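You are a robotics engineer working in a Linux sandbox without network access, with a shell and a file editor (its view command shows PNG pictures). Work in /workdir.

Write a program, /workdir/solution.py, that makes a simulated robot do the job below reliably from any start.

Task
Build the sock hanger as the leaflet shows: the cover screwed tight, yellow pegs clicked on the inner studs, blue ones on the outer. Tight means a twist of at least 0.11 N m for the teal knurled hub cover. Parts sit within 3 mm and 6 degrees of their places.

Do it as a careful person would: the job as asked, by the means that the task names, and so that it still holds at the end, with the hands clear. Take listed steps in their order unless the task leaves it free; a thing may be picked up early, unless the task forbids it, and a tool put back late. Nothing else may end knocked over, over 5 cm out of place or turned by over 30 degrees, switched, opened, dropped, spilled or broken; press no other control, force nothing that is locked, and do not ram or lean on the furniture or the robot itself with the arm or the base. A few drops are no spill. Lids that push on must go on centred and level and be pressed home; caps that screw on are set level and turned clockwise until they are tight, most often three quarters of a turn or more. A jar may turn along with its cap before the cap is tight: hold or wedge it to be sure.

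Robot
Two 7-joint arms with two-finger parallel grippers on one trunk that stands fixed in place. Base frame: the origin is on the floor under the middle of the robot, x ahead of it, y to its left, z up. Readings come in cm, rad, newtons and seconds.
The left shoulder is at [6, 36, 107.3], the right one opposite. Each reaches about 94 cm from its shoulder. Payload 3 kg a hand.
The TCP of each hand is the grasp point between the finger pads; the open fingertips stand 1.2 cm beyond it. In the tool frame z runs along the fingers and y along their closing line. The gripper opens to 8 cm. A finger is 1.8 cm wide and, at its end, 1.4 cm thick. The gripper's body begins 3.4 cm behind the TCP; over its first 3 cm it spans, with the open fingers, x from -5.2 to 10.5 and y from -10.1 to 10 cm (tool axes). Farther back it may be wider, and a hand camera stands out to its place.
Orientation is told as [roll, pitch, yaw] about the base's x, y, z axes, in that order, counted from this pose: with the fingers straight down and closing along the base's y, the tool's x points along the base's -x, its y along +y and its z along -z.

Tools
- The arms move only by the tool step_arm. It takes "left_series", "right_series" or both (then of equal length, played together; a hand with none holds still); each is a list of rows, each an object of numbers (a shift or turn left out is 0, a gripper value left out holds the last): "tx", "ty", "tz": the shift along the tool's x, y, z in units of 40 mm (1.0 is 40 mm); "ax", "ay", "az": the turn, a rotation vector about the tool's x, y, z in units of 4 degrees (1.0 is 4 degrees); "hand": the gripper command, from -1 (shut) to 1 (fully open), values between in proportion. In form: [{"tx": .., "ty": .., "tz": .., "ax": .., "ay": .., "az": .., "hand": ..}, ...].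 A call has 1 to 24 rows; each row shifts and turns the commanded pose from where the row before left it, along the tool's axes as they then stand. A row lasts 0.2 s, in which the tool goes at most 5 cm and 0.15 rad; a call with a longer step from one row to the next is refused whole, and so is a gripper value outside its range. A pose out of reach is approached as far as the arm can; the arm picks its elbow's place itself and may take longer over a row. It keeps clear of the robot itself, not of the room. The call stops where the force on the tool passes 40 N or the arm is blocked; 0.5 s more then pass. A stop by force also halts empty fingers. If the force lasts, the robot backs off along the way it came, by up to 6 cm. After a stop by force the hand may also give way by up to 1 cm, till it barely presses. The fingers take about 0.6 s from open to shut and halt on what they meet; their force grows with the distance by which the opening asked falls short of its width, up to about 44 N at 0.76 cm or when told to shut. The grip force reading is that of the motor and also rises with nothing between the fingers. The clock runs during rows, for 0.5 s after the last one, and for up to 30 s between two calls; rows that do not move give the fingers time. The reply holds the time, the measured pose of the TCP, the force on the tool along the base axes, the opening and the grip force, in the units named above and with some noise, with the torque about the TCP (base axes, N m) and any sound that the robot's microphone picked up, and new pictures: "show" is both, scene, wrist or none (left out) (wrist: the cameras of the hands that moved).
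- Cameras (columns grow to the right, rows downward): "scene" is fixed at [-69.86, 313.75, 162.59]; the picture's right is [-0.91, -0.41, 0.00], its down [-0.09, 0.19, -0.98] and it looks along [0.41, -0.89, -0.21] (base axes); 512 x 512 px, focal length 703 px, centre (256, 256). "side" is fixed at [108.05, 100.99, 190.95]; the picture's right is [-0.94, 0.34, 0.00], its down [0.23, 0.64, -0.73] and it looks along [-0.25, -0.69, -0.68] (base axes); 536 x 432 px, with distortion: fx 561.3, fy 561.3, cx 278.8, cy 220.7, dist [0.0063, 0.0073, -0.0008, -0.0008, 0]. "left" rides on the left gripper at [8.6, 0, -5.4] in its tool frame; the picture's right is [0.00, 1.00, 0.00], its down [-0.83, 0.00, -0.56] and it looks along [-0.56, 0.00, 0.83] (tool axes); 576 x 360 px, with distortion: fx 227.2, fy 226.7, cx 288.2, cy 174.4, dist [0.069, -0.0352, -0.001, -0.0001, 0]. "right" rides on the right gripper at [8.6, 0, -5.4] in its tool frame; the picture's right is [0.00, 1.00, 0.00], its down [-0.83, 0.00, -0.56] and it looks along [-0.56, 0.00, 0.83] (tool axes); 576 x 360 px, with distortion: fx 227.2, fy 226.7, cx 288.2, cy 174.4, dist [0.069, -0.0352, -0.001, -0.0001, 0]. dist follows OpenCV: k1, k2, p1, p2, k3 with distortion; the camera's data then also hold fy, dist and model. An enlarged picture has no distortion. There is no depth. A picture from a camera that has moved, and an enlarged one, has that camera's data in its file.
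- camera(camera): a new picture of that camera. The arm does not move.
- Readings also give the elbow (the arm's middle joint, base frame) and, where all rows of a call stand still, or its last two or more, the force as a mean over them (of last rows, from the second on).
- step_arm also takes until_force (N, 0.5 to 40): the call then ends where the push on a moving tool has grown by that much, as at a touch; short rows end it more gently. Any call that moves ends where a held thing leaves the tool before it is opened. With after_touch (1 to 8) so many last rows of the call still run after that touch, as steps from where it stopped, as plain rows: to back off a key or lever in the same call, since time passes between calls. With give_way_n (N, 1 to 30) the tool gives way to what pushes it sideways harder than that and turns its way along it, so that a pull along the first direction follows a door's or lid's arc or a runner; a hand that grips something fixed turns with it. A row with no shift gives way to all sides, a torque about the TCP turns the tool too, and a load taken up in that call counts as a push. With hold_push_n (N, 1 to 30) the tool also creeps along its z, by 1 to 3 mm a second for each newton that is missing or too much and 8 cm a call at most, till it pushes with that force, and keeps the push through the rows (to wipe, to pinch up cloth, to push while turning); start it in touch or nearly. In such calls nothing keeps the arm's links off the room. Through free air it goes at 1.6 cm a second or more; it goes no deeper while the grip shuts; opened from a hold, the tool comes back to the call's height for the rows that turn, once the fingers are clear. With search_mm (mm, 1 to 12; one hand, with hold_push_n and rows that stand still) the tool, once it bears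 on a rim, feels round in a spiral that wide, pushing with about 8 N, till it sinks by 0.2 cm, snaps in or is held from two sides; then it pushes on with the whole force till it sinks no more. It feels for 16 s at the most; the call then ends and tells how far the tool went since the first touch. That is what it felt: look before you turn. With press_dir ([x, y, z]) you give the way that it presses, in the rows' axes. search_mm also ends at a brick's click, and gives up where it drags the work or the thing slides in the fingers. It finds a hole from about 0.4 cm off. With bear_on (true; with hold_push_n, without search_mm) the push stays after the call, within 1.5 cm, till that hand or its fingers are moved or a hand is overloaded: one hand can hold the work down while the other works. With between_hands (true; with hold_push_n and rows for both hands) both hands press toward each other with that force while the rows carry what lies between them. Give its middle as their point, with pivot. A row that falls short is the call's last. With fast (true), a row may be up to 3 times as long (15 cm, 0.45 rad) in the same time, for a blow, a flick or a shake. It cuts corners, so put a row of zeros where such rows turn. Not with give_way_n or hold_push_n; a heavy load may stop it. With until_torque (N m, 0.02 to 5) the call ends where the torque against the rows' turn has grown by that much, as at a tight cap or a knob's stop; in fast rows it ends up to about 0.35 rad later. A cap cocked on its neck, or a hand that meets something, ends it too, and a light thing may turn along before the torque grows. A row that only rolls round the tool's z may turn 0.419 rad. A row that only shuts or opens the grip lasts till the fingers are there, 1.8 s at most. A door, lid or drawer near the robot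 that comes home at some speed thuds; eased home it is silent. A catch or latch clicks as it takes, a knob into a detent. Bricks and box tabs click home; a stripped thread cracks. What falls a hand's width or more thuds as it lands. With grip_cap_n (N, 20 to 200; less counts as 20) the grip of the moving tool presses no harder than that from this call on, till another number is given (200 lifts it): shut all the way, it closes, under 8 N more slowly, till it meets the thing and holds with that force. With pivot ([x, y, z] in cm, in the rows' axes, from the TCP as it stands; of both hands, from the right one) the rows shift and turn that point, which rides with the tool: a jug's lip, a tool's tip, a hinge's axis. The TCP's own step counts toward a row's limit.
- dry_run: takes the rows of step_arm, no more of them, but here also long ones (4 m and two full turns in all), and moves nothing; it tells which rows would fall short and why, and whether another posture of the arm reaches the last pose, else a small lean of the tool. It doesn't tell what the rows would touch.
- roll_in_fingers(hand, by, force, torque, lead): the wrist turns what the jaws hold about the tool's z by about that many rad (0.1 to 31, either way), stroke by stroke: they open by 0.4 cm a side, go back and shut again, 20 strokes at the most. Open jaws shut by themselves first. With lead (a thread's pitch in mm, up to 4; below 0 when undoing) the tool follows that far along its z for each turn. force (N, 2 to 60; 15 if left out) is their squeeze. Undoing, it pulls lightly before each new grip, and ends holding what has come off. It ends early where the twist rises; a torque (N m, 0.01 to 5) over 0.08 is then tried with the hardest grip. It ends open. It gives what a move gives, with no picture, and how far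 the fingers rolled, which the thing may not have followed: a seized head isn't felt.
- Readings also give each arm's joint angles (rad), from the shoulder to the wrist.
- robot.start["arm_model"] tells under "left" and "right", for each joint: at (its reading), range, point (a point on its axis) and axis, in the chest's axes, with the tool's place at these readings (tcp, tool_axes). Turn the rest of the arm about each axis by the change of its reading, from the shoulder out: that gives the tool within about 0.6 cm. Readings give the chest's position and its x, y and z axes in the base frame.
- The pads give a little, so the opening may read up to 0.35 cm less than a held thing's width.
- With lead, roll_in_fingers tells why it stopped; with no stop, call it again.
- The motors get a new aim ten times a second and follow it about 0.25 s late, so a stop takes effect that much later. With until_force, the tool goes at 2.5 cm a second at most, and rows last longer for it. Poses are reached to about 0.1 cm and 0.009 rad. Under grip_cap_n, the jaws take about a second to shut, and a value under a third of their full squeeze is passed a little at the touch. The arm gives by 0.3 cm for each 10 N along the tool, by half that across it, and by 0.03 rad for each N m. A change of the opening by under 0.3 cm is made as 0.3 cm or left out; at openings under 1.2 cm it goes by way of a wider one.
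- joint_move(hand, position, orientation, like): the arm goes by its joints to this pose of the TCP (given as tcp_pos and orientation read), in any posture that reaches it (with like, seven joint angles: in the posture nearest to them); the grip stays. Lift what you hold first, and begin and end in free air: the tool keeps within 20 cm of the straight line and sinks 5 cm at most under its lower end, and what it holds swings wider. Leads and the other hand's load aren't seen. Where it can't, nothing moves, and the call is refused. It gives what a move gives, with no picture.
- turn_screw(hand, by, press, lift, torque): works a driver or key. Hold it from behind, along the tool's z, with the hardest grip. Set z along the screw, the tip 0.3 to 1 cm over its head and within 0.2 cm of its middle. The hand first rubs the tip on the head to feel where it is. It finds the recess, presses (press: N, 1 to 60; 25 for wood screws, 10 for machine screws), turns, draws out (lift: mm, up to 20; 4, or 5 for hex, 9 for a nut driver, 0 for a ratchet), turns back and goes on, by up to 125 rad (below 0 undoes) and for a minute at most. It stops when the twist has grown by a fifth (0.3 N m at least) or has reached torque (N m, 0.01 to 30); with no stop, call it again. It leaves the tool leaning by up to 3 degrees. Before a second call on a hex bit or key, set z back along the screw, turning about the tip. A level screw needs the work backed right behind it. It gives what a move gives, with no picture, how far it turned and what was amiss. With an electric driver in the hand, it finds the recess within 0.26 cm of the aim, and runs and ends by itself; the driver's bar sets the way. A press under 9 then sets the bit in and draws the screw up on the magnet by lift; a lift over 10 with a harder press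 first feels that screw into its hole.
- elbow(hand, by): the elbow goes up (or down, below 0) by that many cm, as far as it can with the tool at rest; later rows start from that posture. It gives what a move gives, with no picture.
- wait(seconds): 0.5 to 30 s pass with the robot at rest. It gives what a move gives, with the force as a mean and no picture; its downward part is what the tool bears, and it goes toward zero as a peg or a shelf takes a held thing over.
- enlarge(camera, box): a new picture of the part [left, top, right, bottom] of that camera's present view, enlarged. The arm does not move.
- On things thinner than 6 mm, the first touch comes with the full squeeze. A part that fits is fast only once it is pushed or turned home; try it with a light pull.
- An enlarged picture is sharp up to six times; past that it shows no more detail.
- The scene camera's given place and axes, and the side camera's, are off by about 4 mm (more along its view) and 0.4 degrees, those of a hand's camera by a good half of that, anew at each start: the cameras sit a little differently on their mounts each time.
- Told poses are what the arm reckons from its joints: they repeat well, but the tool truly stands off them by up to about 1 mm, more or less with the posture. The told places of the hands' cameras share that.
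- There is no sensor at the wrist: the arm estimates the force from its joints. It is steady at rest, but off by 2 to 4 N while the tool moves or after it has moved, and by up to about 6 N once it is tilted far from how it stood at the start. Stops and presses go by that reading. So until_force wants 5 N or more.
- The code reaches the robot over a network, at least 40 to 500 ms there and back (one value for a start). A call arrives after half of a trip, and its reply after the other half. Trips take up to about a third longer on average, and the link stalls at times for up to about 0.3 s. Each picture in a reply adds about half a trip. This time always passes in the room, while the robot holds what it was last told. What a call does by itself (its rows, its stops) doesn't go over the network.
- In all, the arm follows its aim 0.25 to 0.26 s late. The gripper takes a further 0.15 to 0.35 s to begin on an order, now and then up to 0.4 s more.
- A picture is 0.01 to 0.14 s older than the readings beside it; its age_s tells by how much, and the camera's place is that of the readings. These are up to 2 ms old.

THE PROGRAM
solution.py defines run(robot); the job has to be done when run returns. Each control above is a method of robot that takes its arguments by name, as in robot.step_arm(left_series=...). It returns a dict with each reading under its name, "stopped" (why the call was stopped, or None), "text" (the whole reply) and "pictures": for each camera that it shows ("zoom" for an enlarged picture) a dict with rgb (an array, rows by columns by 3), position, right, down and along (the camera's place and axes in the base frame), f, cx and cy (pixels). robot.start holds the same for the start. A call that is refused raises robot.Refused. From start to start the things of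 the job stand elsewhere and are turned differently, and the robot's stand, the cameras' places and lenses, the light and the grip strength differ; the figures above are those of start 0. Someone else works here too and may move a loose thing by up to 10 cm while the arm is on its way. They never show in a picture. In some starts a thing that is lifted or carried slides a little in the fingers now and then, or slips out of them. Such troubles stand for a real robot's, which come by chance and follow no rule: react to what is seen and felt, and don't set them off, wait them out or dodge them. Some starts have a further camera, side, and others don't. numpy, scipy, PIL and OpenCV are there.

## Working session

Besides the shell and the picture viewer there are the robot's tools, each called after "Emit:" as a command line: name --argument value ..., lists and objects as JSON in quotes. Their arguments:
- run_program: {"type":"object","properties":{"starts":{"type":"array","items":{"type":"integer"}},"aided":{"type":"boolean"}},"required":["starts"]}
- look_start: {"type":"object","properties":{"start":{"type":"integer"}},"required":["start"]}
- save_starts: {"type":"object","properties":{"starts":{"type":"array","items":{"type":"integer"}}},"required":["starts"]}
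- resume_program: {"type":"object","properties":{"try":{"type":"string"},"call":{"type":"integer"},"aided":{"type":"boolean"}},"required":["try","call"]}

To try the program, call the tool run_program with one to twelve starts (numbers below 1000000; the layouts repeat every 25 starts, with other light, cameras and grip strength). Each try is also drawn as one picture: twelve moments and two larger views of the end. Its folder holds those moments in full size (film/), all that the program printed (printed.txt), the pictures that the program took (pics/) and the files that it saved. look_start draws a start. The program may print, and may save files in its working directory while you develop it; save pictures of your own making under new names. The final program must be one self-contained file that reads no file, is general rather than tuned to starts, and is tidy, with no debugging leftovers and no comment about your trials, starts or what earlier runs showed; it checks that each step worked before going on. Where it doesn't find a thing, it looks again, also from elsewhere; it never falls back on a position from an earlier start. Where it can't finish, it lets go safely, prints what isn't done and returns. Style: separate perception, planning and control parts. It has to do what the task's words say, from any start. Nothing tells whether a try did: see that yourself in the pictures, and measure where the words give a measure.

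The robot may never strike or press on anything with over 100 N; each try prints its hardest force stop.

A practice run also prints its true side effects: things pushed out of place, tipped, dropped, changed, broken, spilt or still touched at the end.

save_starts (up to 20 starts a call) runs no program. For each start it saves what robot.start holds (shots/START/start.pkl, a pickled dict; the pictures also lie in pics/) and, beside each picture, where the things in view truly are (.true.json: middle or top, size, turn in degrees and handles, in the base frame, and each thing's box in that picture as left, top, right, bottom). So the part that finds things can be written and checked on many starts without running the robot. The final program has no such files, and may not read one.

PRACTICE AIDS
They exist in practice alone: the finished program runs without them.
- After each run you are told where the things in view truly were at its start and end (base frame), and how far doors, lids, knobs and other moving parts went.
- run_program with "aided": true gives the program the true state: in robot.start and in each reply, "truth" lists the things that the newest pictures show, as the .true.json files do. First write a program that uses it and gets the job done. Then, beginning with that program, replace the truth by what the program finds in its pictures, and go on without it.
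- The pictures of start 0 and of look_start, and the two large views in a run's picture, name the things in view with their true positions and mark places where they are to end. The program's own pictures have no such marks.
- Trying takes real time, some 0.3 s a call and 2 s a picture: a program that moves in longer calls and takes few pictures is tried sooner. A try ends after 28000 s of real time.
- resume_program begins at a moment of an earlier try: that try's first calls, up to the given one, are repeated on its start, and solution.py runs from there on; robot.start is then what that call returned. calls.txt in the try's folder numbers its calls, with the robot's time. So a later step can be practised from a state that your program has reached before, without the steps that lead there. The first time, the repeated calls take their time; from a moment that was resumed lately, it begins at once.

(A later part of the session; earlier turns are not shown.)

```bash
cd /workdir; for s in 300 304 309; do echo == $s; grep -E "SCREWED|SEAT.* arm|rest arm|fit_peg|TOOK (yellow|blue)|rest hub" runs/020_start$s/log.txt | awk '/SCREWED/{f=1} f' | cut -c1-150 | head -70; done | head -150
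```

```text
== 300
  SCREWED 162 cover [66.9   2.01 76.03] hub [ 66.86   2.    74.05 -35.33] h 1.982
  SCREWED 172 cover [67.04  2.07 75.86] hub [ 67.02   2.06  74.08 -35.73] h 1.779
  SCREWED 182 cover [67.16  2.08 75.7 ] hub [ 67.13   2.09  74.11 -35.63] h 1.592
  SCREWED 192 cover [67.4   2.12 75.57] hub [ 67.38   2.13  74.09 -51.13] h 1.481
  SCREWED 201 cover [67.57  2.26 75.57] hub [ 67.57   2.26  74.1  -81.5 ] h 1.474
> fit_peg 211 t=None yellow
  TOOK yellow right spoke 5 grip [ 0.    0.    4.7  -1.57  0.  ] goal [ 59.41   5.67  75.47 157.16] cost 0.09
  FIT 219 rest arm s=0.97 n=511 at=[ 64.65   3.39  74.06 159.07] d=[-0.02  0.27 -0.01  0.    0.    1.91]
> fit_peg 231 t=None yellow
  TOOK yellow right spoke 1 grip [ 0.    0.    4.7  -1.57  0.  ] goal [68.62 -6.48 75.47 97.16] cost 0.12
  FIT 238 rest arm s=0.94 n=487 at=[ 67.84  -0.83  74.05 -79.45] d=[-0.01  0.28 -0.02  0.    0.    3.39]
> fit_peg 249 t=None yellow
  TOOK yellow right spoke 4 grip [ 0.    0.    4.7  -1.57  0.  ] goal [66.43 10.98 75.47 97.16] cost 0.21
  FIT 256 rest arm s=0.97 n=511 at=[67.23  5.24 74.08 98.22] d=[-0.1   0.03  0.    0.    0.    1.06]
> fit_peg 265 t=None yellow
  TOOK yellow right spoke 0 grip [ 0.    0.    4.7  -1.57  0.  ] goal [  60.51   -3.07   75.47 -142.84] cost 0.28
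  FIT 272 rest arm s=0.93 n=500 at=[  65.02    0.39   74.05 -145.28] d=[ 0.02 -0.28 -0.02  0.    0.   -2.45]
> fit_peg 281 t=None yellow
  TOOK yellow right spoke 2 grip [ 0.    0.    4.7  -1.57 -0.05] goal [ 75.63  -1.16  75.47 157.16] cost 0.67
  FIT 288 rest arm s=0.97 n=513 at=[ 70.35   0.82  74.05 -20.99] d=[ 0.06 -0.03 -0.03  0.    0.    1.85]
> fit_peg 298 t=None yellow
  FIT 300 rest hub s=0.69 n=281 at=[  67.63    2.13   74.11 -142.54] d=[-0.01  0.16  0.03  0.    0.    0.3 ]
  FIT 306 rest hub s=0.82 n=270 at=[ 67.6    2.27  74.12 -90.25] d=[-0.02  0.07  0.01  0.    0.   -2.42]
> fit_peg 306 t=None yellow
  TOOK yellow right spoke 3 grip [ 0.    0.    4.7  -1.57 -0.05] goal [67.64 11.07 75.52 89.75] cost 1.29
  FIT 313 rest arm s=0.98 n=517 at=[67.55  5.37 74.11 93.09] d=[-0.01  0.4  -0.01  0.    0.    3.35]
> fit_peg 322 t=None blue
  TOOK blue right spoke 4 grip [ 0.    0.    4.7  -1.57  0.  ] goal [ 54.99   9.62  75.52 149.75] cost 0.1
  FIT 329 rest arm s=0.97 n=367 at=[ 64.82   3.99  74.11 150.11] d=[ 0.16 -0.05 -0.    0.    0.    0.37]
> fit_peg 339 t=None blue
  TOOK blue right spoke 0 grip [ 0.    0.    4.7  -1.57  0.  ] goal [ 67.53 -12.33  75.52  89.75] cost 0.11
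  FIT 346 rest arm s=0.97 n=353 at=[ 67.21  -0.76  74.13 -92.51] d=[-0.08 -0.6   0.01  0.    0.   -2.26]
> fit_peg 354 t=None blue
  TOOK blue right spoke 5 grip [ 0.    0.    4.7  -1.57  0.  ] goal [  54.92   -4.98   75.52 -150.25] cost 0.24
  FIT 361 rest arm s=0.91 n=374 at=[  64.75    0.73   74.1  -151.  ] d=[ 0.14 -0.16 -0.02  0.    0.   -0.75]
> fit_peg 369 t=None blue
  TOOK blue right spoke 1 grip [ 0.    0.    4.7  -1.57 -0.1 ] goal [ 80.21  -5.09  75.52 149.75] cost 1.71
  FIT 376 rest arm s=0.83 n=342 at=[ 69.98   0.51  74.14 -27.32] d=[-0.17 -0.02  0.02  0.    0.    2.93]
> fit_peg 386 t=None blue
  TOOK blue right spoke 3 grip [ 0.    0.    4.7  -1.57 -0.15] goal [67.66 16.87 75.52 89.75] cost 2.26
  FIT 393 rest arm s=0.89 n=361 at=[67.53  5.25 74.11 90.36] d=[-0.12  0.14 -0.01  0.    0.    0.61]
> fit_peg 402 t=None blue
  FIT 404 rest hub s=0.73 n=261 at=[ 67.32   2.28  74.11 -93.17] d=[-0.01 -0.28 -0.01  0.    0.   -2.91]
  FIT 410 rest hub s=0.82 n=273 at=[  67.54    2.21   74.09 -166.84] d=[ 0.07  0.04 -0.02  0.    0.   -1.59]
> fit_peg 410 t=None blue
  TOOK blue right spoke 2 grip [ 0.    0.    4.7  -1.57 -0.15] goal [ 77.53  -8.44  75.49 133.16] cost 2.19
  FIT 417 rest arm s=0.98 n=313 at=[ 69.67  -0.07  74.09 -42.41] d=[-0.    0.45  0.    0.    0.    4.43]
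== 304
  SCREWED 154 cover [67.49  1.95 75.98] hub [ 67.47   1.95  74.07 -34.84] h 1.913
  SCREWED 164 cover [67.63  2.02 75.84] hub [ 67.63   2.02  74.12 -35.11] h 1.715
  SCREWED 174 cover [67.75  2.05 75.68] hub [ 67.73   2.05  74.13 -35.62] h 1.554
  SCREWED 184 cover [67.89  2.08 75.56] hub [ 67.88   2.09  74.09 -51.91] h 1.465
  SCREWED 193 cover [67.96  2.61 75.54] hub [ 67.96   2.59  74.07 -74.47] h 1.472
> fit_peg 203 t=None yellow
  TOOK yellow right spoke 4 grip [0.   0.   4.7  1.57 0.  ] goal [ 65.96  11.13  75.47 102.85] cost 0.15
  FIT 211 rest arm s=0.98 n=483 at=[ 67.3    5.6   74.06 107.97] d=[-0.01  0.46 -0.02  0.    0.    5.12]
> fit_peg 224 t=None yellow
  TOOK yellow right spoke 1 grip [0.   0.   4.7  1.57 0.  ] goal [ 69.88  -6.03  75.47 102.85] cost 0.02
  FIT 231 rest arm s=0.97 n=511 at=[ 68.59  -0.44  74.06 -75.28] d=[-0.03  0.18 -0.02  0.    0.    1.87]
> fit_peg 240 t=None yellow
  TOOK yellow right spoke 0 grip [0.   0.   4.7  1.57 0.  ] goal [61.47 -3.43 75.47 42.85] cost 0.18
  FIT 247 rest arm s=0.88 n=511 at=[  65.62    0.61   74.06 -135.16] d=[-0.1   0.07 -0.02  0.    0.    1.99]
> fit_peg 259 t=None yellow
  TOOK yellow right spoke 5 grip [ 0.    0.    4.7  -1.57  0.  ] goal [ 59.51   5.15  75.47 162.85] cost 0.46
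  FIT 266 rest arm s=0.97 n=455 at=[ 65.13   3.72  74.05 159.22] d=[-0.1  -0.67 -0.02  0.    0.   -3.63]
> fit_peg 274 t=None yellow
  TOOK yellow right spoke 2 grip [ 0.    0.    4.7  -1.57 -0.15] goal [ 76.33  -0.04  75.47 162.85] cost 2.13
  FIT 281 rest arm s=0.93 n=506 at=[ 70.9    1.63  74.05 -14.71] d=[ 0.01  0.25 -0.03  0.    0.    2.44]
> fit_peg 291 t=None yellow
  FIT 293 rest hub s=0.80 n=296 at=[  68.01    2.67   74.11 -138.75] d=[-0.15 -0.02  0.04  0.    0.   -1.6 ]
  FIT 299 rest hub s=0.77 n=274 at=[ 67.99   2.5   74.06 -81.49] d=[ 0.06  0.06 -0.05  0.    0.    0.66]
> fit_peg 299 t=None yellow
  TOOK yellow right spoke 3 grip [0.   0.   4.7  1.57 0.2 ] goal [66.68 11.2  75.46 98.51] cost 2.51
  FIT 306 rest arm s=0.99 n=463 at=[ 67.59   5.54  74.05 102.05] d=[-0.05  0.31 -0.01  0.    0.    3.53]
> fit_peg 315 t=None blue
  TOOK blue right spoke 0 grip [0.   0.   4.7  1.57 0.  ] goal [ 70.15 -11.94  75.46  98.51] cost 0.03
  FIT 322 rest arm s=0.91 n=371 at=[ 68.21  -0.63  74.05 -79.73] d=[ 0.02 -0.06 -0.01  0.    0.    1.75]
> fit_peg 331 t=None blue
  TOOK blue right spoke 5 grip [0.   0.   4.7  1.57 0.  ] goal [56.56 -6.6  75.46 38.51] cost 0.18
  FIT 338 rest arm s=0.96 n=299 at=[  65.38    0.63   74.05 -145.36] d=[ 0.09 -0.56 -0.01  0.    0.   -3.87]
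> fit_peg 347 t=None blue
  TOOK blue right spoke 4 grip [ 0.    0.    4.7  -1.57  0.  ] goal [ 54.4    7.84  75.46 158.51] cost 0.28
  FIT 354 rest arm s=0.96 n=371 at=[ 64.93   3.71  74.04 162.15] d=[ 0.18  0.37 -0.01  0.    0.    3.64]
> fit_peg 363 t=None blue
  TOOK blue right spoke 3 grip [ 0.    0.    4.7  -1.57 -0.1 ] goal [65.83 16.94 75.46 98.51] cost 1.49
  FIT 370 rest arm s=0.89 n=351 at=[67.57  5.63 74.04 99.68] d=[ 0.06  0.07 -0.01  0.    0.    1.16]
> fit_peg 381 t=None blue
  TOOK blue right spoke 1 grip [ 0.    0.    4.7  -1.57 -0.25] goal [ 81.57  -2.85  75.46 158.51] cost 3.15
  FIT 388 rest arm s=0.80 n=355 at=[ 70.64   1.25  74.04 -22.23] d=[-0.17 -0.27 -0.01  0.    0.   -0.74]
> fit_peg 398 t=None blue
  FIT 400 rest hub s=0.68 n=309 at=[ 67.86   2.66  74.12 -83.76] d=[-0.18 -0.1   0.06  0.    0.   -2.27]
  FIT 406 rest hub s=0.78 n=269 at=[67.98  2.54 74.07 -6.87] d=[-0.01  0.05 -0.05  0.    0.   -0.39]
> fit_peg 406 t=None blue
  TOOK blue right spoke 2 grip [0.   0.   4.7  1.57 0.3 ] goal [ 62.24  15.97  75.47 113.13] cost 3.26
  FIT 413 rest arm s=0.98 n=274 at=[ 66.85   5.43  74.06 116.49] d=[-0.01  0.25 -0.01  0.    0.    3.37]
== 309
  SCREWED 153 cover [69.86  5.05 75.9 ] hub [ 69.86   5.04  74.02 -44.5 ] h 1.883
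  SCREWED 163 cover [70.03  5.03 75.73] hub [ 70.01   5.04  74.04 -44.78] h 1.691
  SCREWED 173 cover [70.12  5.1  75.57] hub [ 70.11   5.11  74.05 -45.  ] h 1.519
  SCREWED 183 cover [70.28  5.16 75.46] hub [ 70.28   5.16  74.01 -60.63] h 1.451
  SCREWED 192 cover [70.54  5.18 75.48] hub [ 70.54   5.17  74.04 -86.9 ] h 1.446
> fit_peg 202 t=None yellow
  TOOK yellow right spoke 5 grip [ 0.    0.    4.7  -1.57  0.  ] goal [ 62.8    9.57  75.4  150.07] cost 0.15
  FIT 210 rest arm s=0.96 n=493 at=[ 67.81   6.61  74.01 150.82] d=[-0.12  0.14  0.01  0.    0.    0.74]
> fit_peg 219 t=None yellow
  TOOK yellow right spoke 1 grip [ 0.    0.    4.7  -1.57  0.  ] goal [70.43 -3.62 75.4  90.07] cost 0.11
  FIT 227 rest arm s=0.95 n=447 at=[ 70.54   2.16  73.99 -86.23] d=[-0.09  0.49 -0.01  0.    0.    3.7 ]
> fit_peg 237 t=None yellow
  TOOK yellow right spoke 0 grip [ 0.    0.    4.7  -1.57  0.  ] goal [  62.81    0.77   75.4  -149.93] cost 0.27
  FIT 244 rest arm s=0.97 n=515 at=[  67.61    3.61   73.98 -146.68] d=[ 0.11  0.28 -0.02  0.    0.    3.24]
> fit_peg 252 t=None yellow
  TOOK yellow right spoke 2 grip [ 0.    0.    4.7  -1.57 -0.1 ] goal [ 78.05   0.79  75.4  150.07] cost 1.97
  FIT 259 rest arm s=0.94 n=515 at=[ 72.91   3.41  74.   -27.95] d=[-0.07 -0.09  0.    0.    0.    1.98]
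> fit_peg 269 t=None yellow
  TOOK yellow right spoke 4 grip [ 0.    0.    4.7  -1.57 -0.15] goal [70.41 13.98 75.4  90.07] cost 2.31
  FIT 276 rest arm s=0.86 n=513 at=[70.61  8.17 74.01 90.67] d=[-0.11 -0.13  0.01  0.    0.    0.6 ]
> fit_peg 287 t=None yellow
  FIT 290 rest hub s=0.76 n=304 at=[  70.34    5.07   74.04 -150.6 ] d=[ 0.12  0.05  0.04  0.    0.   -0.67]
  FIT 296 rest hub s=0.71 n=276 at=[ 70.32   5.23  74.   122.79] d=[ 0.1   0.05 -0.04  0.    0.   -2.28]
> fit_peg 296 t=None yellow
  TOOK yellow right spoke 3 grip [ 0.    0.    4.7  -1.57 -0.05] goal [ 75.09  -2.17  75.4  122.79] cost 1.44
  FIT 303 rest arm s=0.95 n=507 at=[ 71.88   2.56  74.   -54.06] d=[-0.02  0.19 -0.    0.    0.    3.15]
> fit_peg 314 t=None blue
  TOOK blue right spoke 1 grip [ 0.    0.    4.7  -1.57  0.  ] goal [  55.74    4.52   75.4  -177.21] cost 0.12
  FIT 321 rest arm s=0.89 n=366 at=[  67.16    5.15   73.99 -177.36] d=[ 0.06 -0.09 -0.01  0.    0.   -0.15]
> fit_peg 329 t=None blue
  TOOK blue right spoke 2 grip [ 0.    0.    4.7  -1.57  0.  ] goal [63.64 -7.75 75.4  62.79] cost 0.23
  FIT 336 rest arm s=0.95 n=355 at=[  68.6     2.55   74.01 -115.46] d=[ 0.07 -0.13  0.01  0.    0.    1.75]
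> fit_peg 345 t=None blue
  TOOK blue right spoke 0 grip [ 0.    0.    4.7  -1.57  0.  ] goal [ 62.41  17.5   75.4  122.79] cost 0.47
  FIT 352 rest arm s=0.97 n=346 at=[ 68.69   7.92  74.   122.99] d=[ 0.04 -0.06  0.    0.    0.    0.2 ]
> fit_peg 360 t=None blue
  TOOK blue right spoke 3 grip [ 0.    0.    4.7  -1.57  0.  ] goal [ 78.23  -7.04  75.4  122.79] cost 0.4
  FIT 367 rest arm s=0.96 n=372 at=[ 71.58   2.37  73.99 -56.31] d=[-0.01 -0.39 -0.01  0.    0.    0.9 ]
> fit_peg 378 t=None blue
  FIT 380 rest hub s=0.75 n=283 at=[ 70.11   5.06  74.02 119.96] d=[-0.03  0.27  0.02  0.    0.   -2.83]
  FIT 388 rest hub s=0.80 n=266 at=[70.31  5.28 74.   -3.63] d=[-0.01  0.05 -0.02  0.    0.   -1.43]
> fit_peg 388 t=None blue
  TOOK blue right spoke 5 grip [0.   0.   4.7  1.57 0.05] goal [ 76.8   -7.8   75.4  116.37] cost 1.2
  FIT 395 rest arm s=0.96 n=337 at=[ 71.56   2.49  73.99 -64.73] d=[-0.05 -0.24 -0.02  0.    0.   -1.1 ]
> fit_peg 404 t=None blue
  TOOK blue right spoke 4 grip [0.   0.   4.7  1.57 0.1 ] goal [62.23 -6.88 75.4  56.37] cost 2.11
  FIT 411 rest arm s=0.91 n=375 at=[  68.5     2.63   73.99 -119.02] d=[ 0.09  0.43 -0.02  0.    0.    4.61]
```

```bash
cd /workdir; for s in 302 310 313 314; do ls runs/020_start$s/film | tr '\n' ' '; echo; ls runs/020_start$s/pics/*.png | tail -16 | xargs -n1 basename | tr '\n' ' '; echo; done; cat dev/mont.py; cat shots/0/pics/*left.true.json | head -c 1500
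```

```text
00_0s.png 01_57s.png 02_98s.png 03_158s.png 04_224s.png 05_352s.png 06_488s.png 07_707s.png 08_835s.png 09_1033s.png 10_1212s.png 11_1443s.png 
867_right.png 869_right.png 872_left.png 874_left.png 876_left.png 878_left.png 880_left.png 883_right.png 885_right.png 887_right.png 889_right.png 891_right.png 893_right.png 897_left.png 899_left.png 901_left.png 
00_0s.png 01_51s.png 02_89s.png 03_151s.png 04_225s.png 05_357s.png 06_491s.png 07_716s.png 08_838s.png 09_1034s.png 10_1213s.png 11_1441s.png 
915_left.png 917_left.png 920_right.png 922_right.png 924_right.png 926_right.png 928_right.png 931_left.png 933_left.png 935_left.png 937_left.png 940_left.png 942_left.png 945_right.png 947_right.png 949_right.png 
00_0s.png 01_55s.png 02_94s.png 03_155s.png 04_245s.png 05_342s.png 06_534s.png 07_696s.png 08_863s.png 09_1066s.png 10_1250s.png 11_1493s.png 
925_right.png 927_right.png 930_left.png 932_left.png 934_left.png 936_left.png 938_left.png 941_right.png 943_right.png 946_right.png 948_right.png 950_right.png 952_right.png 955_left.png 957_left.png 959_left.png 
00_0s.png 01_56s.png 02_99s.png 03_162s.png 04_249s.png 05_382s.png 06_529s.png 07_732s.png 08_905s.png 09_1117s.png 10_1315s.png 11_1591s.png 
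871_right.png 873_right.png 876_left.png 878_left.png 880_left.png 882_left.png 885_left.png 888_right.png 890_right.png 892_right.png 894_right.png 896_right.png 898_right.png 901_left.png 903_left.png 905_left.png 
import sys, cv2, numpy as np
# mont.py out cols scale [r] files...
out=sys.argv[1]; cols=int(sys.argv[2]); sc=float(sys.argv[3]); fs=sys.argv[4:]
rot = fs[0]=='r'
if rot: fs=fs[1:]
ims=[cv2.imread(f) for f in fs]
if rot: ims=[i[::-1,::-1].copy() for i in ims]
ims=[cv2.resize(i,None,fx=sc,fy=sc,interpolation=cv2.INTER_CUBIC if sc>1 else cv2.INTER_AREA) for i in ims]
H=max(i.shape[0] for i in ims); W=max(i.shape[1] for i in ims)
rows=(len(ims)+cols-1)//cols
M=np.zeros((rows*H,cols*W,3),np.uint8)
for k,i in enumerate(ims):
    y=(k//cols)*H; x=(k%cols)*W
    M[y:y+i.shape[0],x:x+i.shape[1]]=i
    cv2.putText(M,fs[k].split('/')[-1][:-4],(x+3,y+14),0,0.45,(0,0,255),1)
cv2.imwrite(out,M)
{"time_s": 0.0, "things": [{"name": "teal hanger hub", "centre": [77.4, 3.6, 75.3], "size": [10.0, 19.2, 3.0], "yaw": -72.0, "tilt": 0, "foot_top_z": [73.8, 76.8], "box": [200, 188, 262, 254]}, {"name": "white hanger arm", "centre": [62.2, 22.3, 75.1], "size": [13.6, 1.4, 2.3], "yaw": -91.0, "tilt": 0, "foot_top_z": [74.0, 76.3], "box": [296, 157, 379, 170]}, {"name": "white hanger arm", "centre": [66.2, 24.1, 75.1], "size": [13.6, 1.4, 2.3], "yaw": -82.0, "tilt": 0, "foot_top_z": [74.0, 76.3], "box": [306, 173, 385, 192]}, {"name": "white hanger arm", "centre": [71.2, 25.5, 75.1], "size": [13.6, 1.4, 2.3], "yaw": -82.0, "tilt": 0, "foot_top_z": [74.0, 76.3], "box": [311, 196, 386, 213]}, {"name": "white hanger arm", "centre": [75.8, 24.6, 75.1], "size": [13.6, 1.4, 2.3], "yaw": -97.0, "tilt": 0, "foot_top_z": [74.0, 76.3], "box": [306, 213, 375, 228]}, {"name": "white hanger arm",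 "centre": [91.2, 29.2, 75.1], "size": [13.6, 1.4, 2.3], "yaw": -103.0, "tilt": 0, "foot_top_z": [74.0, 76.3], "box": [322, 258, 379, 275]}, {"name": "white hanger arm", "centre": [84.0, 30.8, 75.1], "size": [13.6, 1.4, 2.3], "yaw": -79.0, "tilt": 0, "foot_top_z": [74.0, 76.3], "box": [331, 241, 381, 257]}, {"name": "teal knurled hub cover", "centre": [59.2, -28.6, 75.0], "size": [8.4, 8.0, 2.1], "yaw": -84.0, "tilt": 0, "foot_top_z": [74.0, 76.1], "box": [-9, 119, 51, 167]}, {"name": "yellow hanger peg", "centre": [70.8, -27.6, 78.0], "size": [2.1, 1.3, 6.4], "yaw": -62.0, "tilt": 0, "foot_top_z": 
```

```bash
cd /workdir; python3 dev/mont.py /tmp/m.png 3 1 r runs/020_start302/pics/{883,885,887,889,891,893}_right.png runs/020_start310/pics/{920,922,924,926,928,945}_right.png; python3 dev/mont.py /tmp/m2.png 3 1 r runs/020_start313/pics/{941,943,946,948,950,952}_right.png runs/020_start314/pics/{888,890}_right.png runs/020_start314/pics/{876,878,901,903}_left.png
```

```text
(no output)
```

View /tmp/m.png

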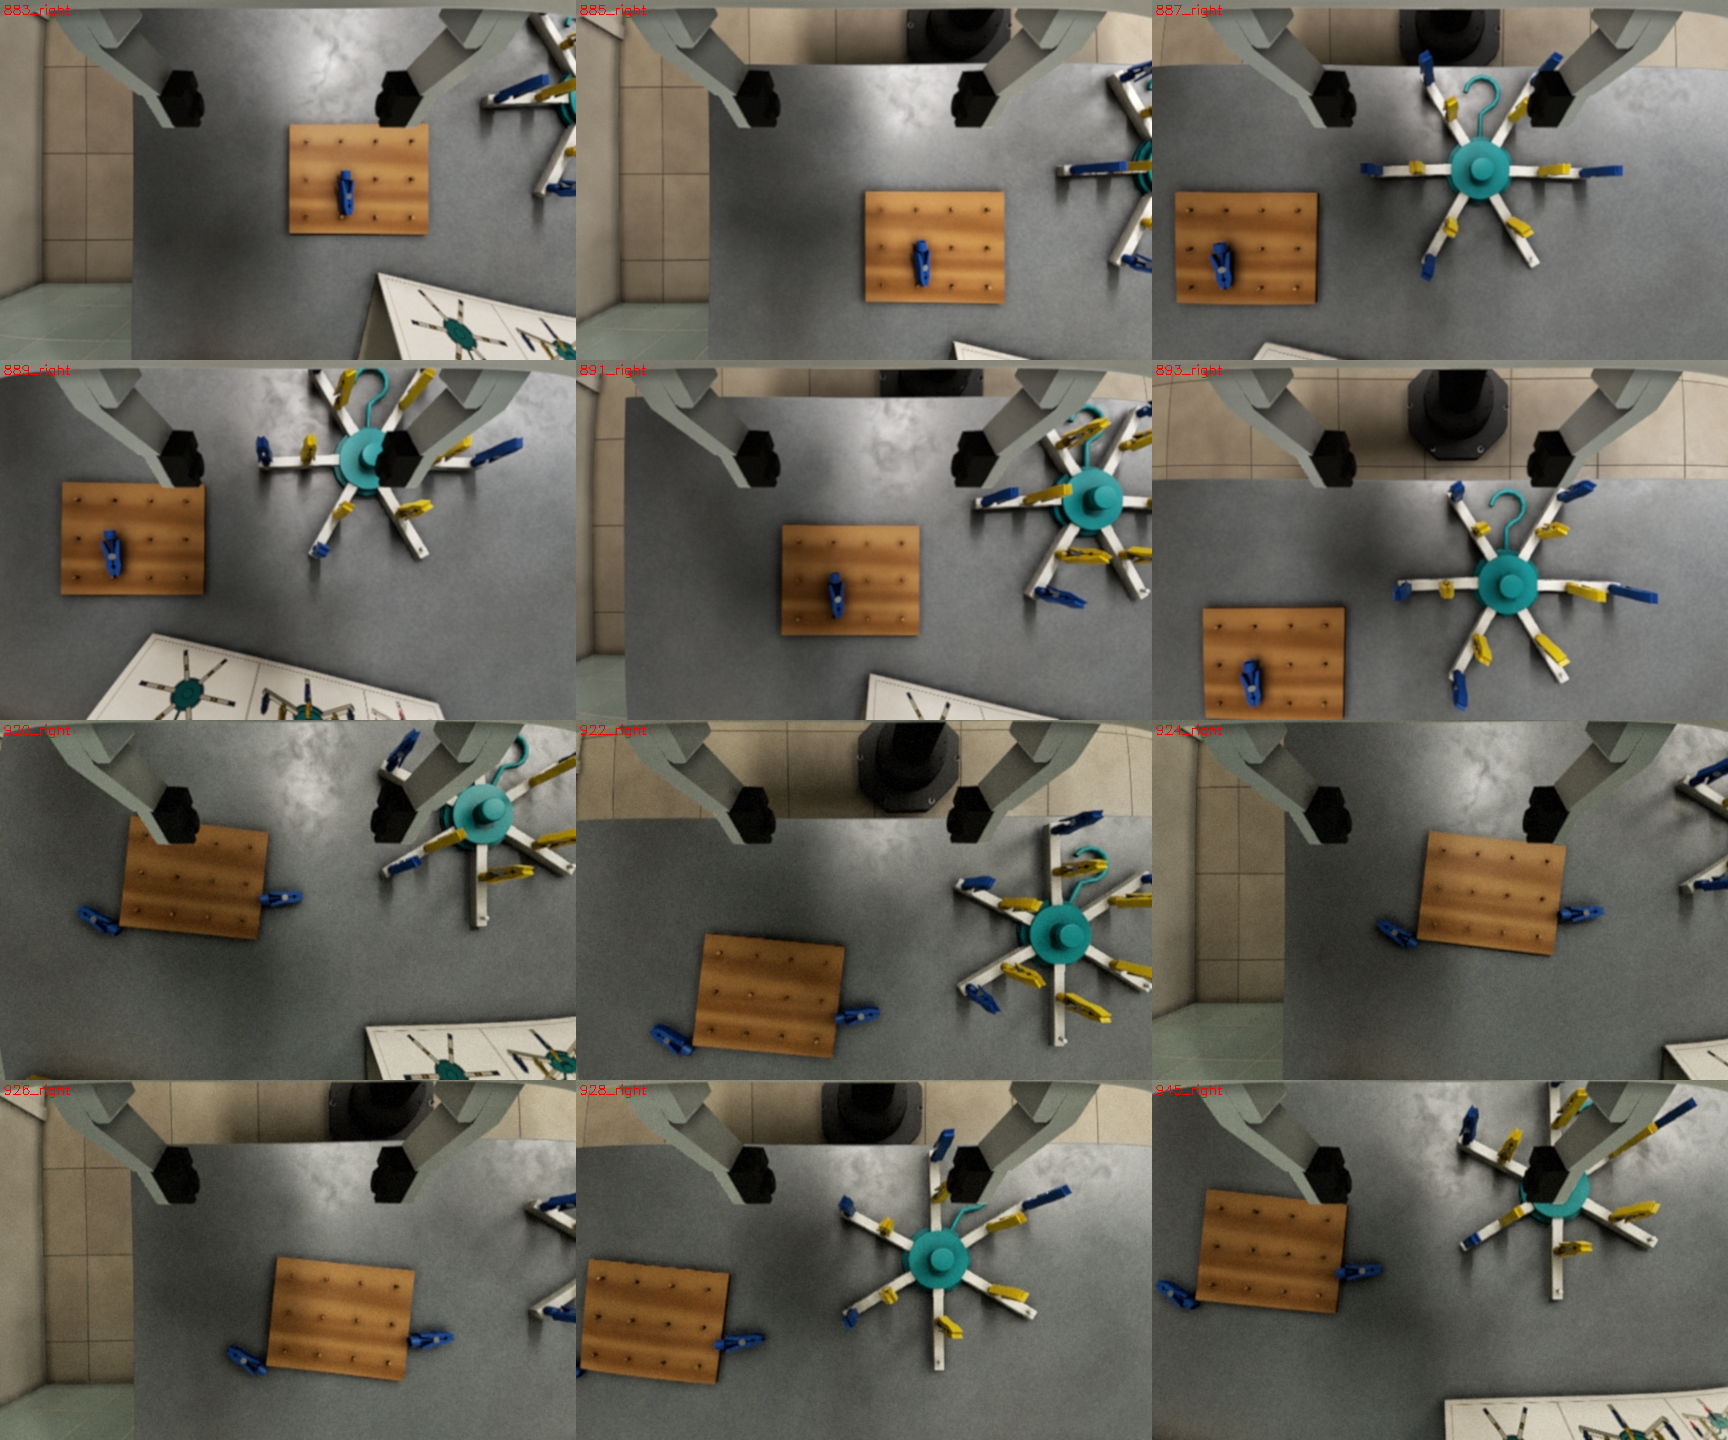

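View /tmp/m2.png

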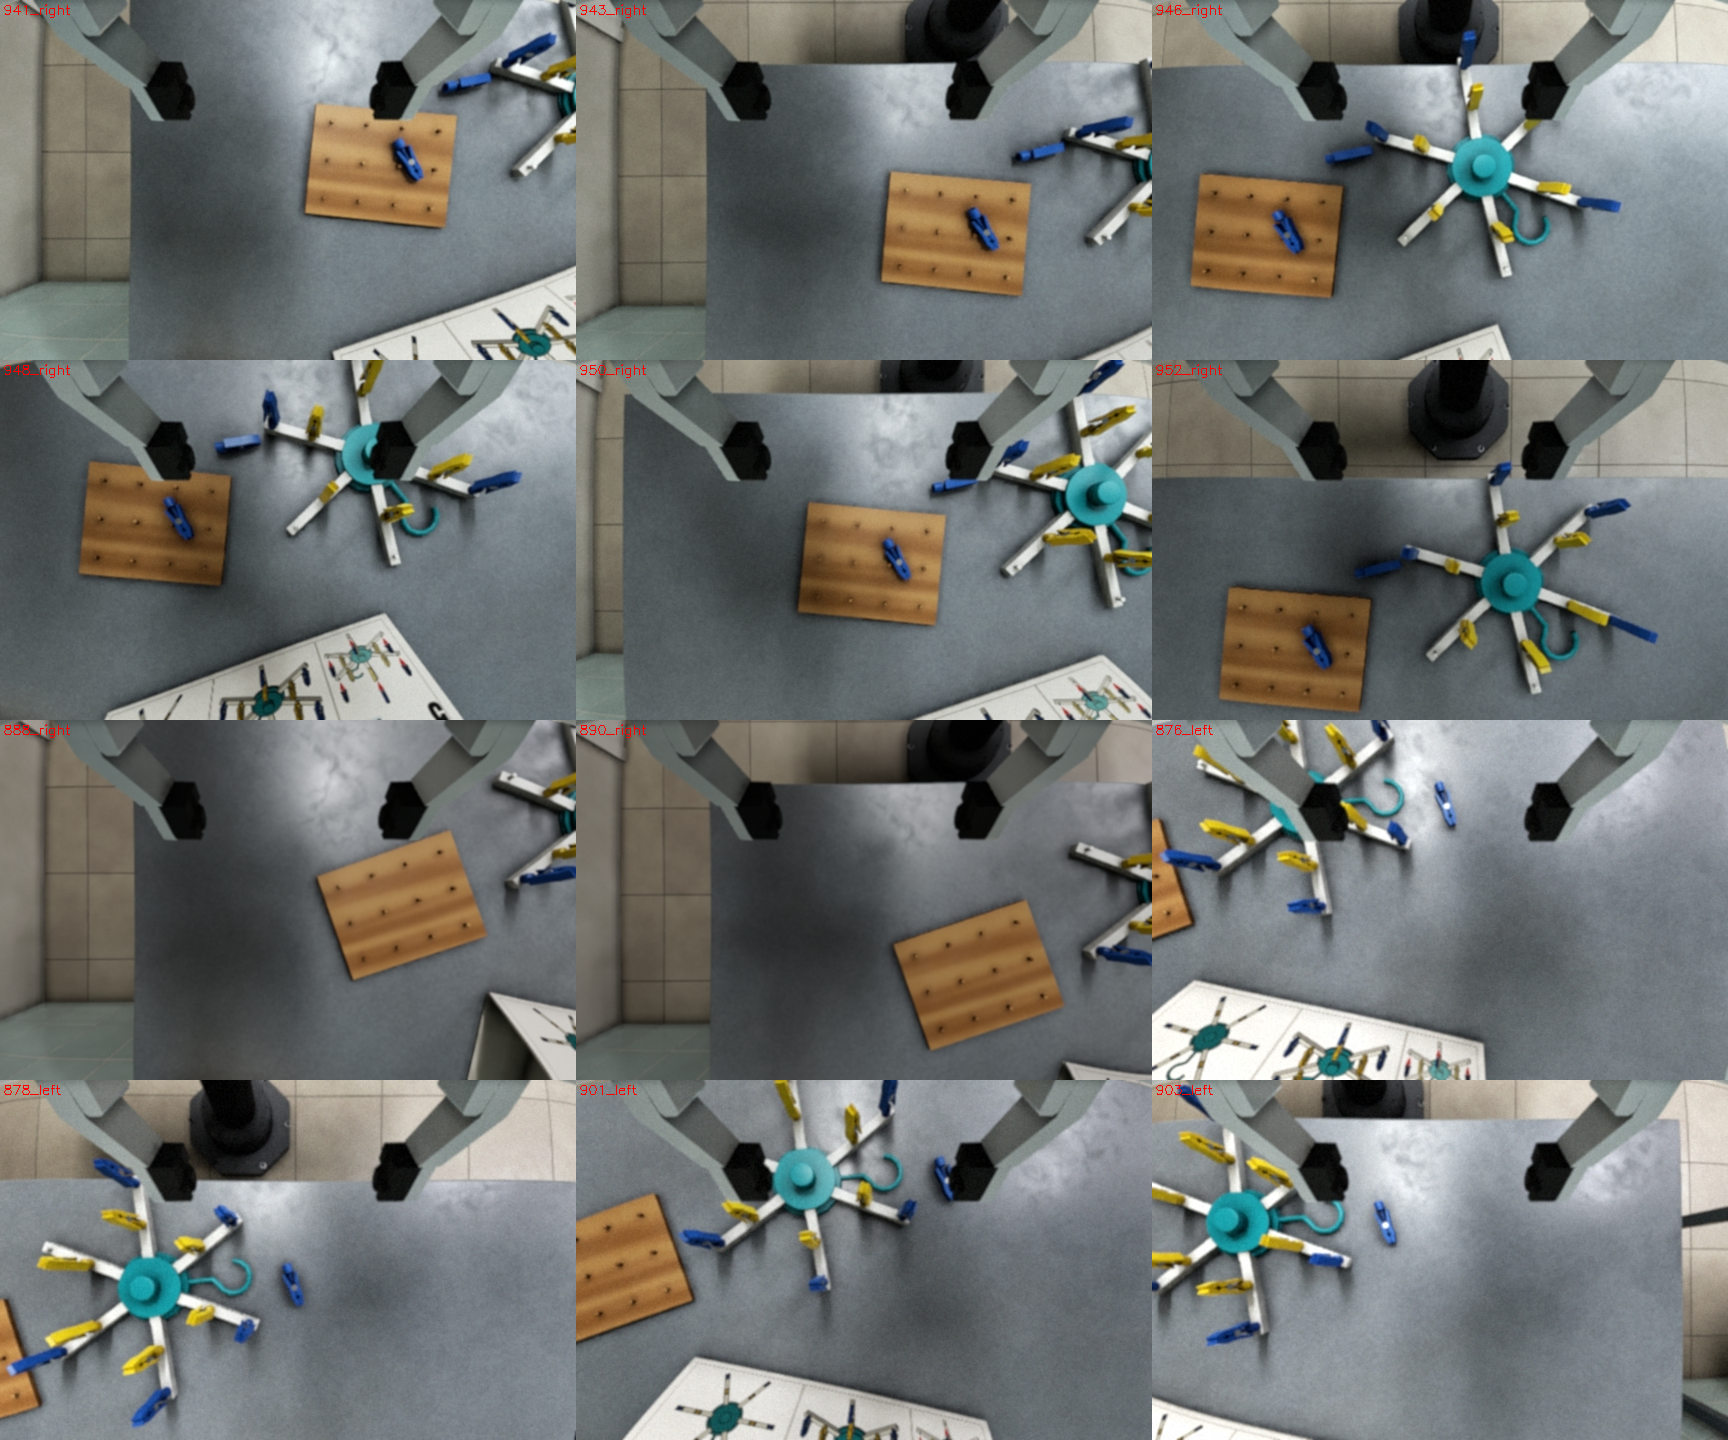

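```bash
cd /workdir; grep -nE "STOCK|TOOK blue|!!|^    [a-z]\[" runs/020_start313/log.txt | cut -c1-230 | sed -n 1,24p; grep -n -B14 -A3 "^!! 433" runs/020_start313/log.txt | cut -c1-260; grep -c . runs/020_start313/printed.txt; cat runs/020_start313/printed.txt | head
```

```text
9:  STOCK table 73.92 hub [ 71.89  -1.    73.92 -58.58] board [ 77.04 -28.65  73.92  84.6 ] edge 51.2 backdrop 103.2
10:    c[ 57.9 -19.3   0. ] a[  91.8   30.5 -101. ] a[  84.1   30.3 -120.3] a[ 77.4  16.6 -88.7] a[ 71.3  28.5 -88.9] a[ 65.5  15.3 -84.3] a[  59.5   24.7 -110.5] b[ 81.8 -36.6  84.6] y[ 76.3 -36.1  84.6] b[ 70.9 -35.6  84.6] y[ 8
95:!! 74 None Starting over from what is done: the hub part is not where it was.
104:  STOCK table 74.08 hub [ 72.67  -8.04  74.08 -74.73] board [ 77.03 -28.37  74.08  84.48] edge 51.8 backdrop 103.0
105:    c[ 57.8 -19.    0. ] a[  91.6   30.4 -101. ] a[  84.1   30.3 -120.3] a[ 71.3  28.5 -89.1] b[ 81.8 -36.4  84.5] y[ 76.3 -35.8  84.5] b[ 70.8 -35.3  84.5] y[ 82.3 -31.4  84.5] b[ 76.8 -30.9  84.5] y[ 71.3 -30.3  84.5] y[ 82.
134:  TOOK blue right spoke None grip [0.   0.   4.7  1.57 0.  ] goal [ 66.5  -21.    74.08  84.48] cost 1.23
353:  STOCK table 74.08 hub [67.25  2.43 74.08 61.16] board [ 76.97 -28.66  74.08  84.61] edge 51.8 backdrop 104.6
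354:    b[ 81.7 -36.6  84.6] y[ 76.3 -36.1  84.6] b[ 70.8 -35.6  84.6] y[ 82.2 -31.7  84.6] b[ 76.7 -31.2  84.6] y[ 71.3 -30.6  84.6] y[ 82.7 -26.7  84.6] y[ 77.2 -26.2  84.6] b[ 71.7 -25.7  84.6] b[ 83.1 -21.7  84.6] y[ 72.2 -20.
475:  TOOK blue right spoke 1 grip [ 0.    0.    4.7  -1.57  0.  ] goal [ 59.69  14.93  75.48 121.16] cost 0.09
498:  TOOK blue right spoke 4 grip [ 0.    0.    4.7  -1.57  0.  ] goal [ 74.8  -10.06  75.48 121.16] cost 0.05
516:  TOOK blue right spoke 3 grip [ 0.    0.    4.7  -1.57  0.  ] goal [ 60.21 -10.36  75.48  61.16] cost 0.15
518:!! 433 703.1 Starting over from what is done: the blue part is not in the jaws.
544:  STOCK table 74.08 hub [67.29  2.09 74.08 57.68] board [ 76.91 -28.67  74.08  84.52] edge 51.8 backdrop 104.0
545:    b[ 70.7 -35.6  84.5] b[ 83.1 -21.7  84.5]
553:  TOOK blue right spoke 3 grip [ 0.    0.    4.7  -1.57  0.  ] goal [ 59.48 -10.25  75.48  57.68] cost 0.28
581:  TOOK blue right spoke 2 grip [ 0.    0.    4.7  -1.57  0.  ] goal [ 57.37  12.81  75.51 132.88] cost 0.78
594:!! 509 None Starting over from what is done: no blue part is to be seen.
617:  STOCK table 74.08 hub [67.2   1.98 74.08  9.47] board [ 76.92 -28.68  74.08  84.57] edge 51.8 backdrop 103.80000000000001
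620:!! 545 None Starting over from what is done: no blue part is to be seen.
642:  STOCK table 74.08 hub [67.18  1.95 74.08  9.41] board [ 76.93 -28.58  74.08  84.64] edge 51.8 backdrop 103.6
645:!! 580 None Starting over from what is done: no blue part is to be seen.
668:  STOCK table 74.08 hub [67.19  1.95 74.08  9.41] board [ 76.91 -28.67  74.08  84.57] edge 51.8 backdrop 103.6
671:!! 616 None Starting over from what is done: no blue part is to be seen.
693:  STOCK table 74.08 hub [67.22  1.95 74.08  9.12] board [ 76.9  -28.66  74.08  84.57] edge 51.8 backdrop 104.4
504-    423 t=688.2 r2 p=[75.33 -9.95 80.16] a=[ 0.6  -0.01] F=[-1.3  0.8 10.3] Mz=0.14 w=1.66 j=[ 0.3  0.9  0.1  1.3 -0.1  0.9 -0.2] head pan, tilt: [-0.093, 0.658] | heard: snap
505-    424 t=689.1 r2 p=[ 75.24 -10.01  80.19] a=[ 0.6 -0. ] F=[0.  0.7 4.9] Mz=0.05 w=1.66 j=[ 0.3  0.9  0.1  1.3 -0.1  0.9 -0.2] head pan, tilt: [-0.093, 0.658]
506-    425 t=690.7 r5 p=[ 74.74 -10.37  80.18] a=[ 0.55 -0.01] F=[3.4 2.  2.7] Mz=0.03 w=1.66 j=[ 0.3  0.9  0.1  1.4 -0.1  0.8 -0.2] head pan, tilt: [-0.093, 0.658]
507-    426 t=691.7 r1 p=[ 74.7  -10.37  80.08] a=[ 0.55 -0.01] F=[-0.2  1.1  0.4] Mz=0.0 w=2.66 j=[ 0.3  0.9  0.1  1.4 -0.1  0.8 -0.2] head pan, tilt: [-0.093, 0.658]
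508-    427 t=692.7 r2 p=[ 74.65 -10.37  83.57] a=[ 0.55 -0.01] F=[-0.5 -0.8  1.4] Mz=-0.11 w=2.66 j=[ 0.3  0.9  0.1  1.4 -0.1  0.9 -0.2] head pan, tilt: [-0.093, 0.658]
509-  SEAT 428 blue 4 s=0.88 [-0.02  0.06  0.17 -0.36 -0.17  0.57]
510-> fit_peg 428 t=None blue
511-> take 428 t=None  
512-    429 t=695.9 r7 p=[ 76.79 -31.05  85.21] a=[-0.09 -0.  ] F=[1.7 1.6 0.5] Mz=-0.05 w=2.66 j=[ 0.2  0.8 -0.1  1.5  0.1  0.9  0.1] head pan, tilt: [-0.093, 0.658]
513-  FIT 430 rest peg s=0.96 n=518 at=[ 76.64 -31.13  74.89  84.28] d=[ 0.02  0.1   0.01  0.1   0.09 -0.33]
514-    431 t=699.9 r6 p=[ 76.61 -31.17  79.56] a=[-0.1  0. ] F=[0.7 0.6 1.8] Mz=0.07 w=2.66 j=[ 0.2  0.9 -0.1  1.5  0.1  0.8  0.1] head pan, tilt: [-0.093, 0.658]
515-    432 t=701.0 r1 p=[ 76.61 -31.17  79.56] a=[-0.1  0. ] F=[0.7 0.6 1.8] Mz=0.07 w=1.66 j=[ 0.2  0.9 -0.1  1.5  0.1  0.8  0.1] head pan, tilt: [-0.093, 0.658]
516-  TOOK blue right spoke 3 grip [ 0.    0.    4.7  -1.57  0.  ] goal [ 60.21 -10.36  75.48  61.16] cost 0.15
517-    433 t=703.1 r10 p=[ 67.6  -19.85  82.2 ] a=[-0.32 -0.  ] F=[ 2.3  1.7 -0.2] Mz=-0.05 w=0.0 j=[ 0.4  0.6 -0.1  1.9  0.1  0.7  0.5] head pan, tilt: [-0.093, 0.658] | stopped in row 7 (right hand): the held thing left the tool; the commanded pose is now t
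518:!! 433 703.1 Starting over from what is done: the blue part is not in the jaws.
519-> recover 433 t=703.1
520-    434 t=704.4 r1 p=[ 67.62 -19.88  82.21] a=[-0.32 -0.  ] F=[ 1.4  1.2 -0.1] Mz=-0.05 w=2.69 j=[ 0.4  0.6 -0.1  1.9  0.1  0.7  0.5] head pan, tilt: [-0.093, 0.658]
521-    435 t=705.4 r2 p=[ 67.61 -19.91  85.7 ] a=[-0.32 -0.  ] F=[1.4 0.4 0.7] Mz=-0.07 w=2.69 j=[ 0.4  0.6 -0.1  1.9  0.1  0.7  0.5] head pan, tilt: [-0.093, 0.658]
0
```

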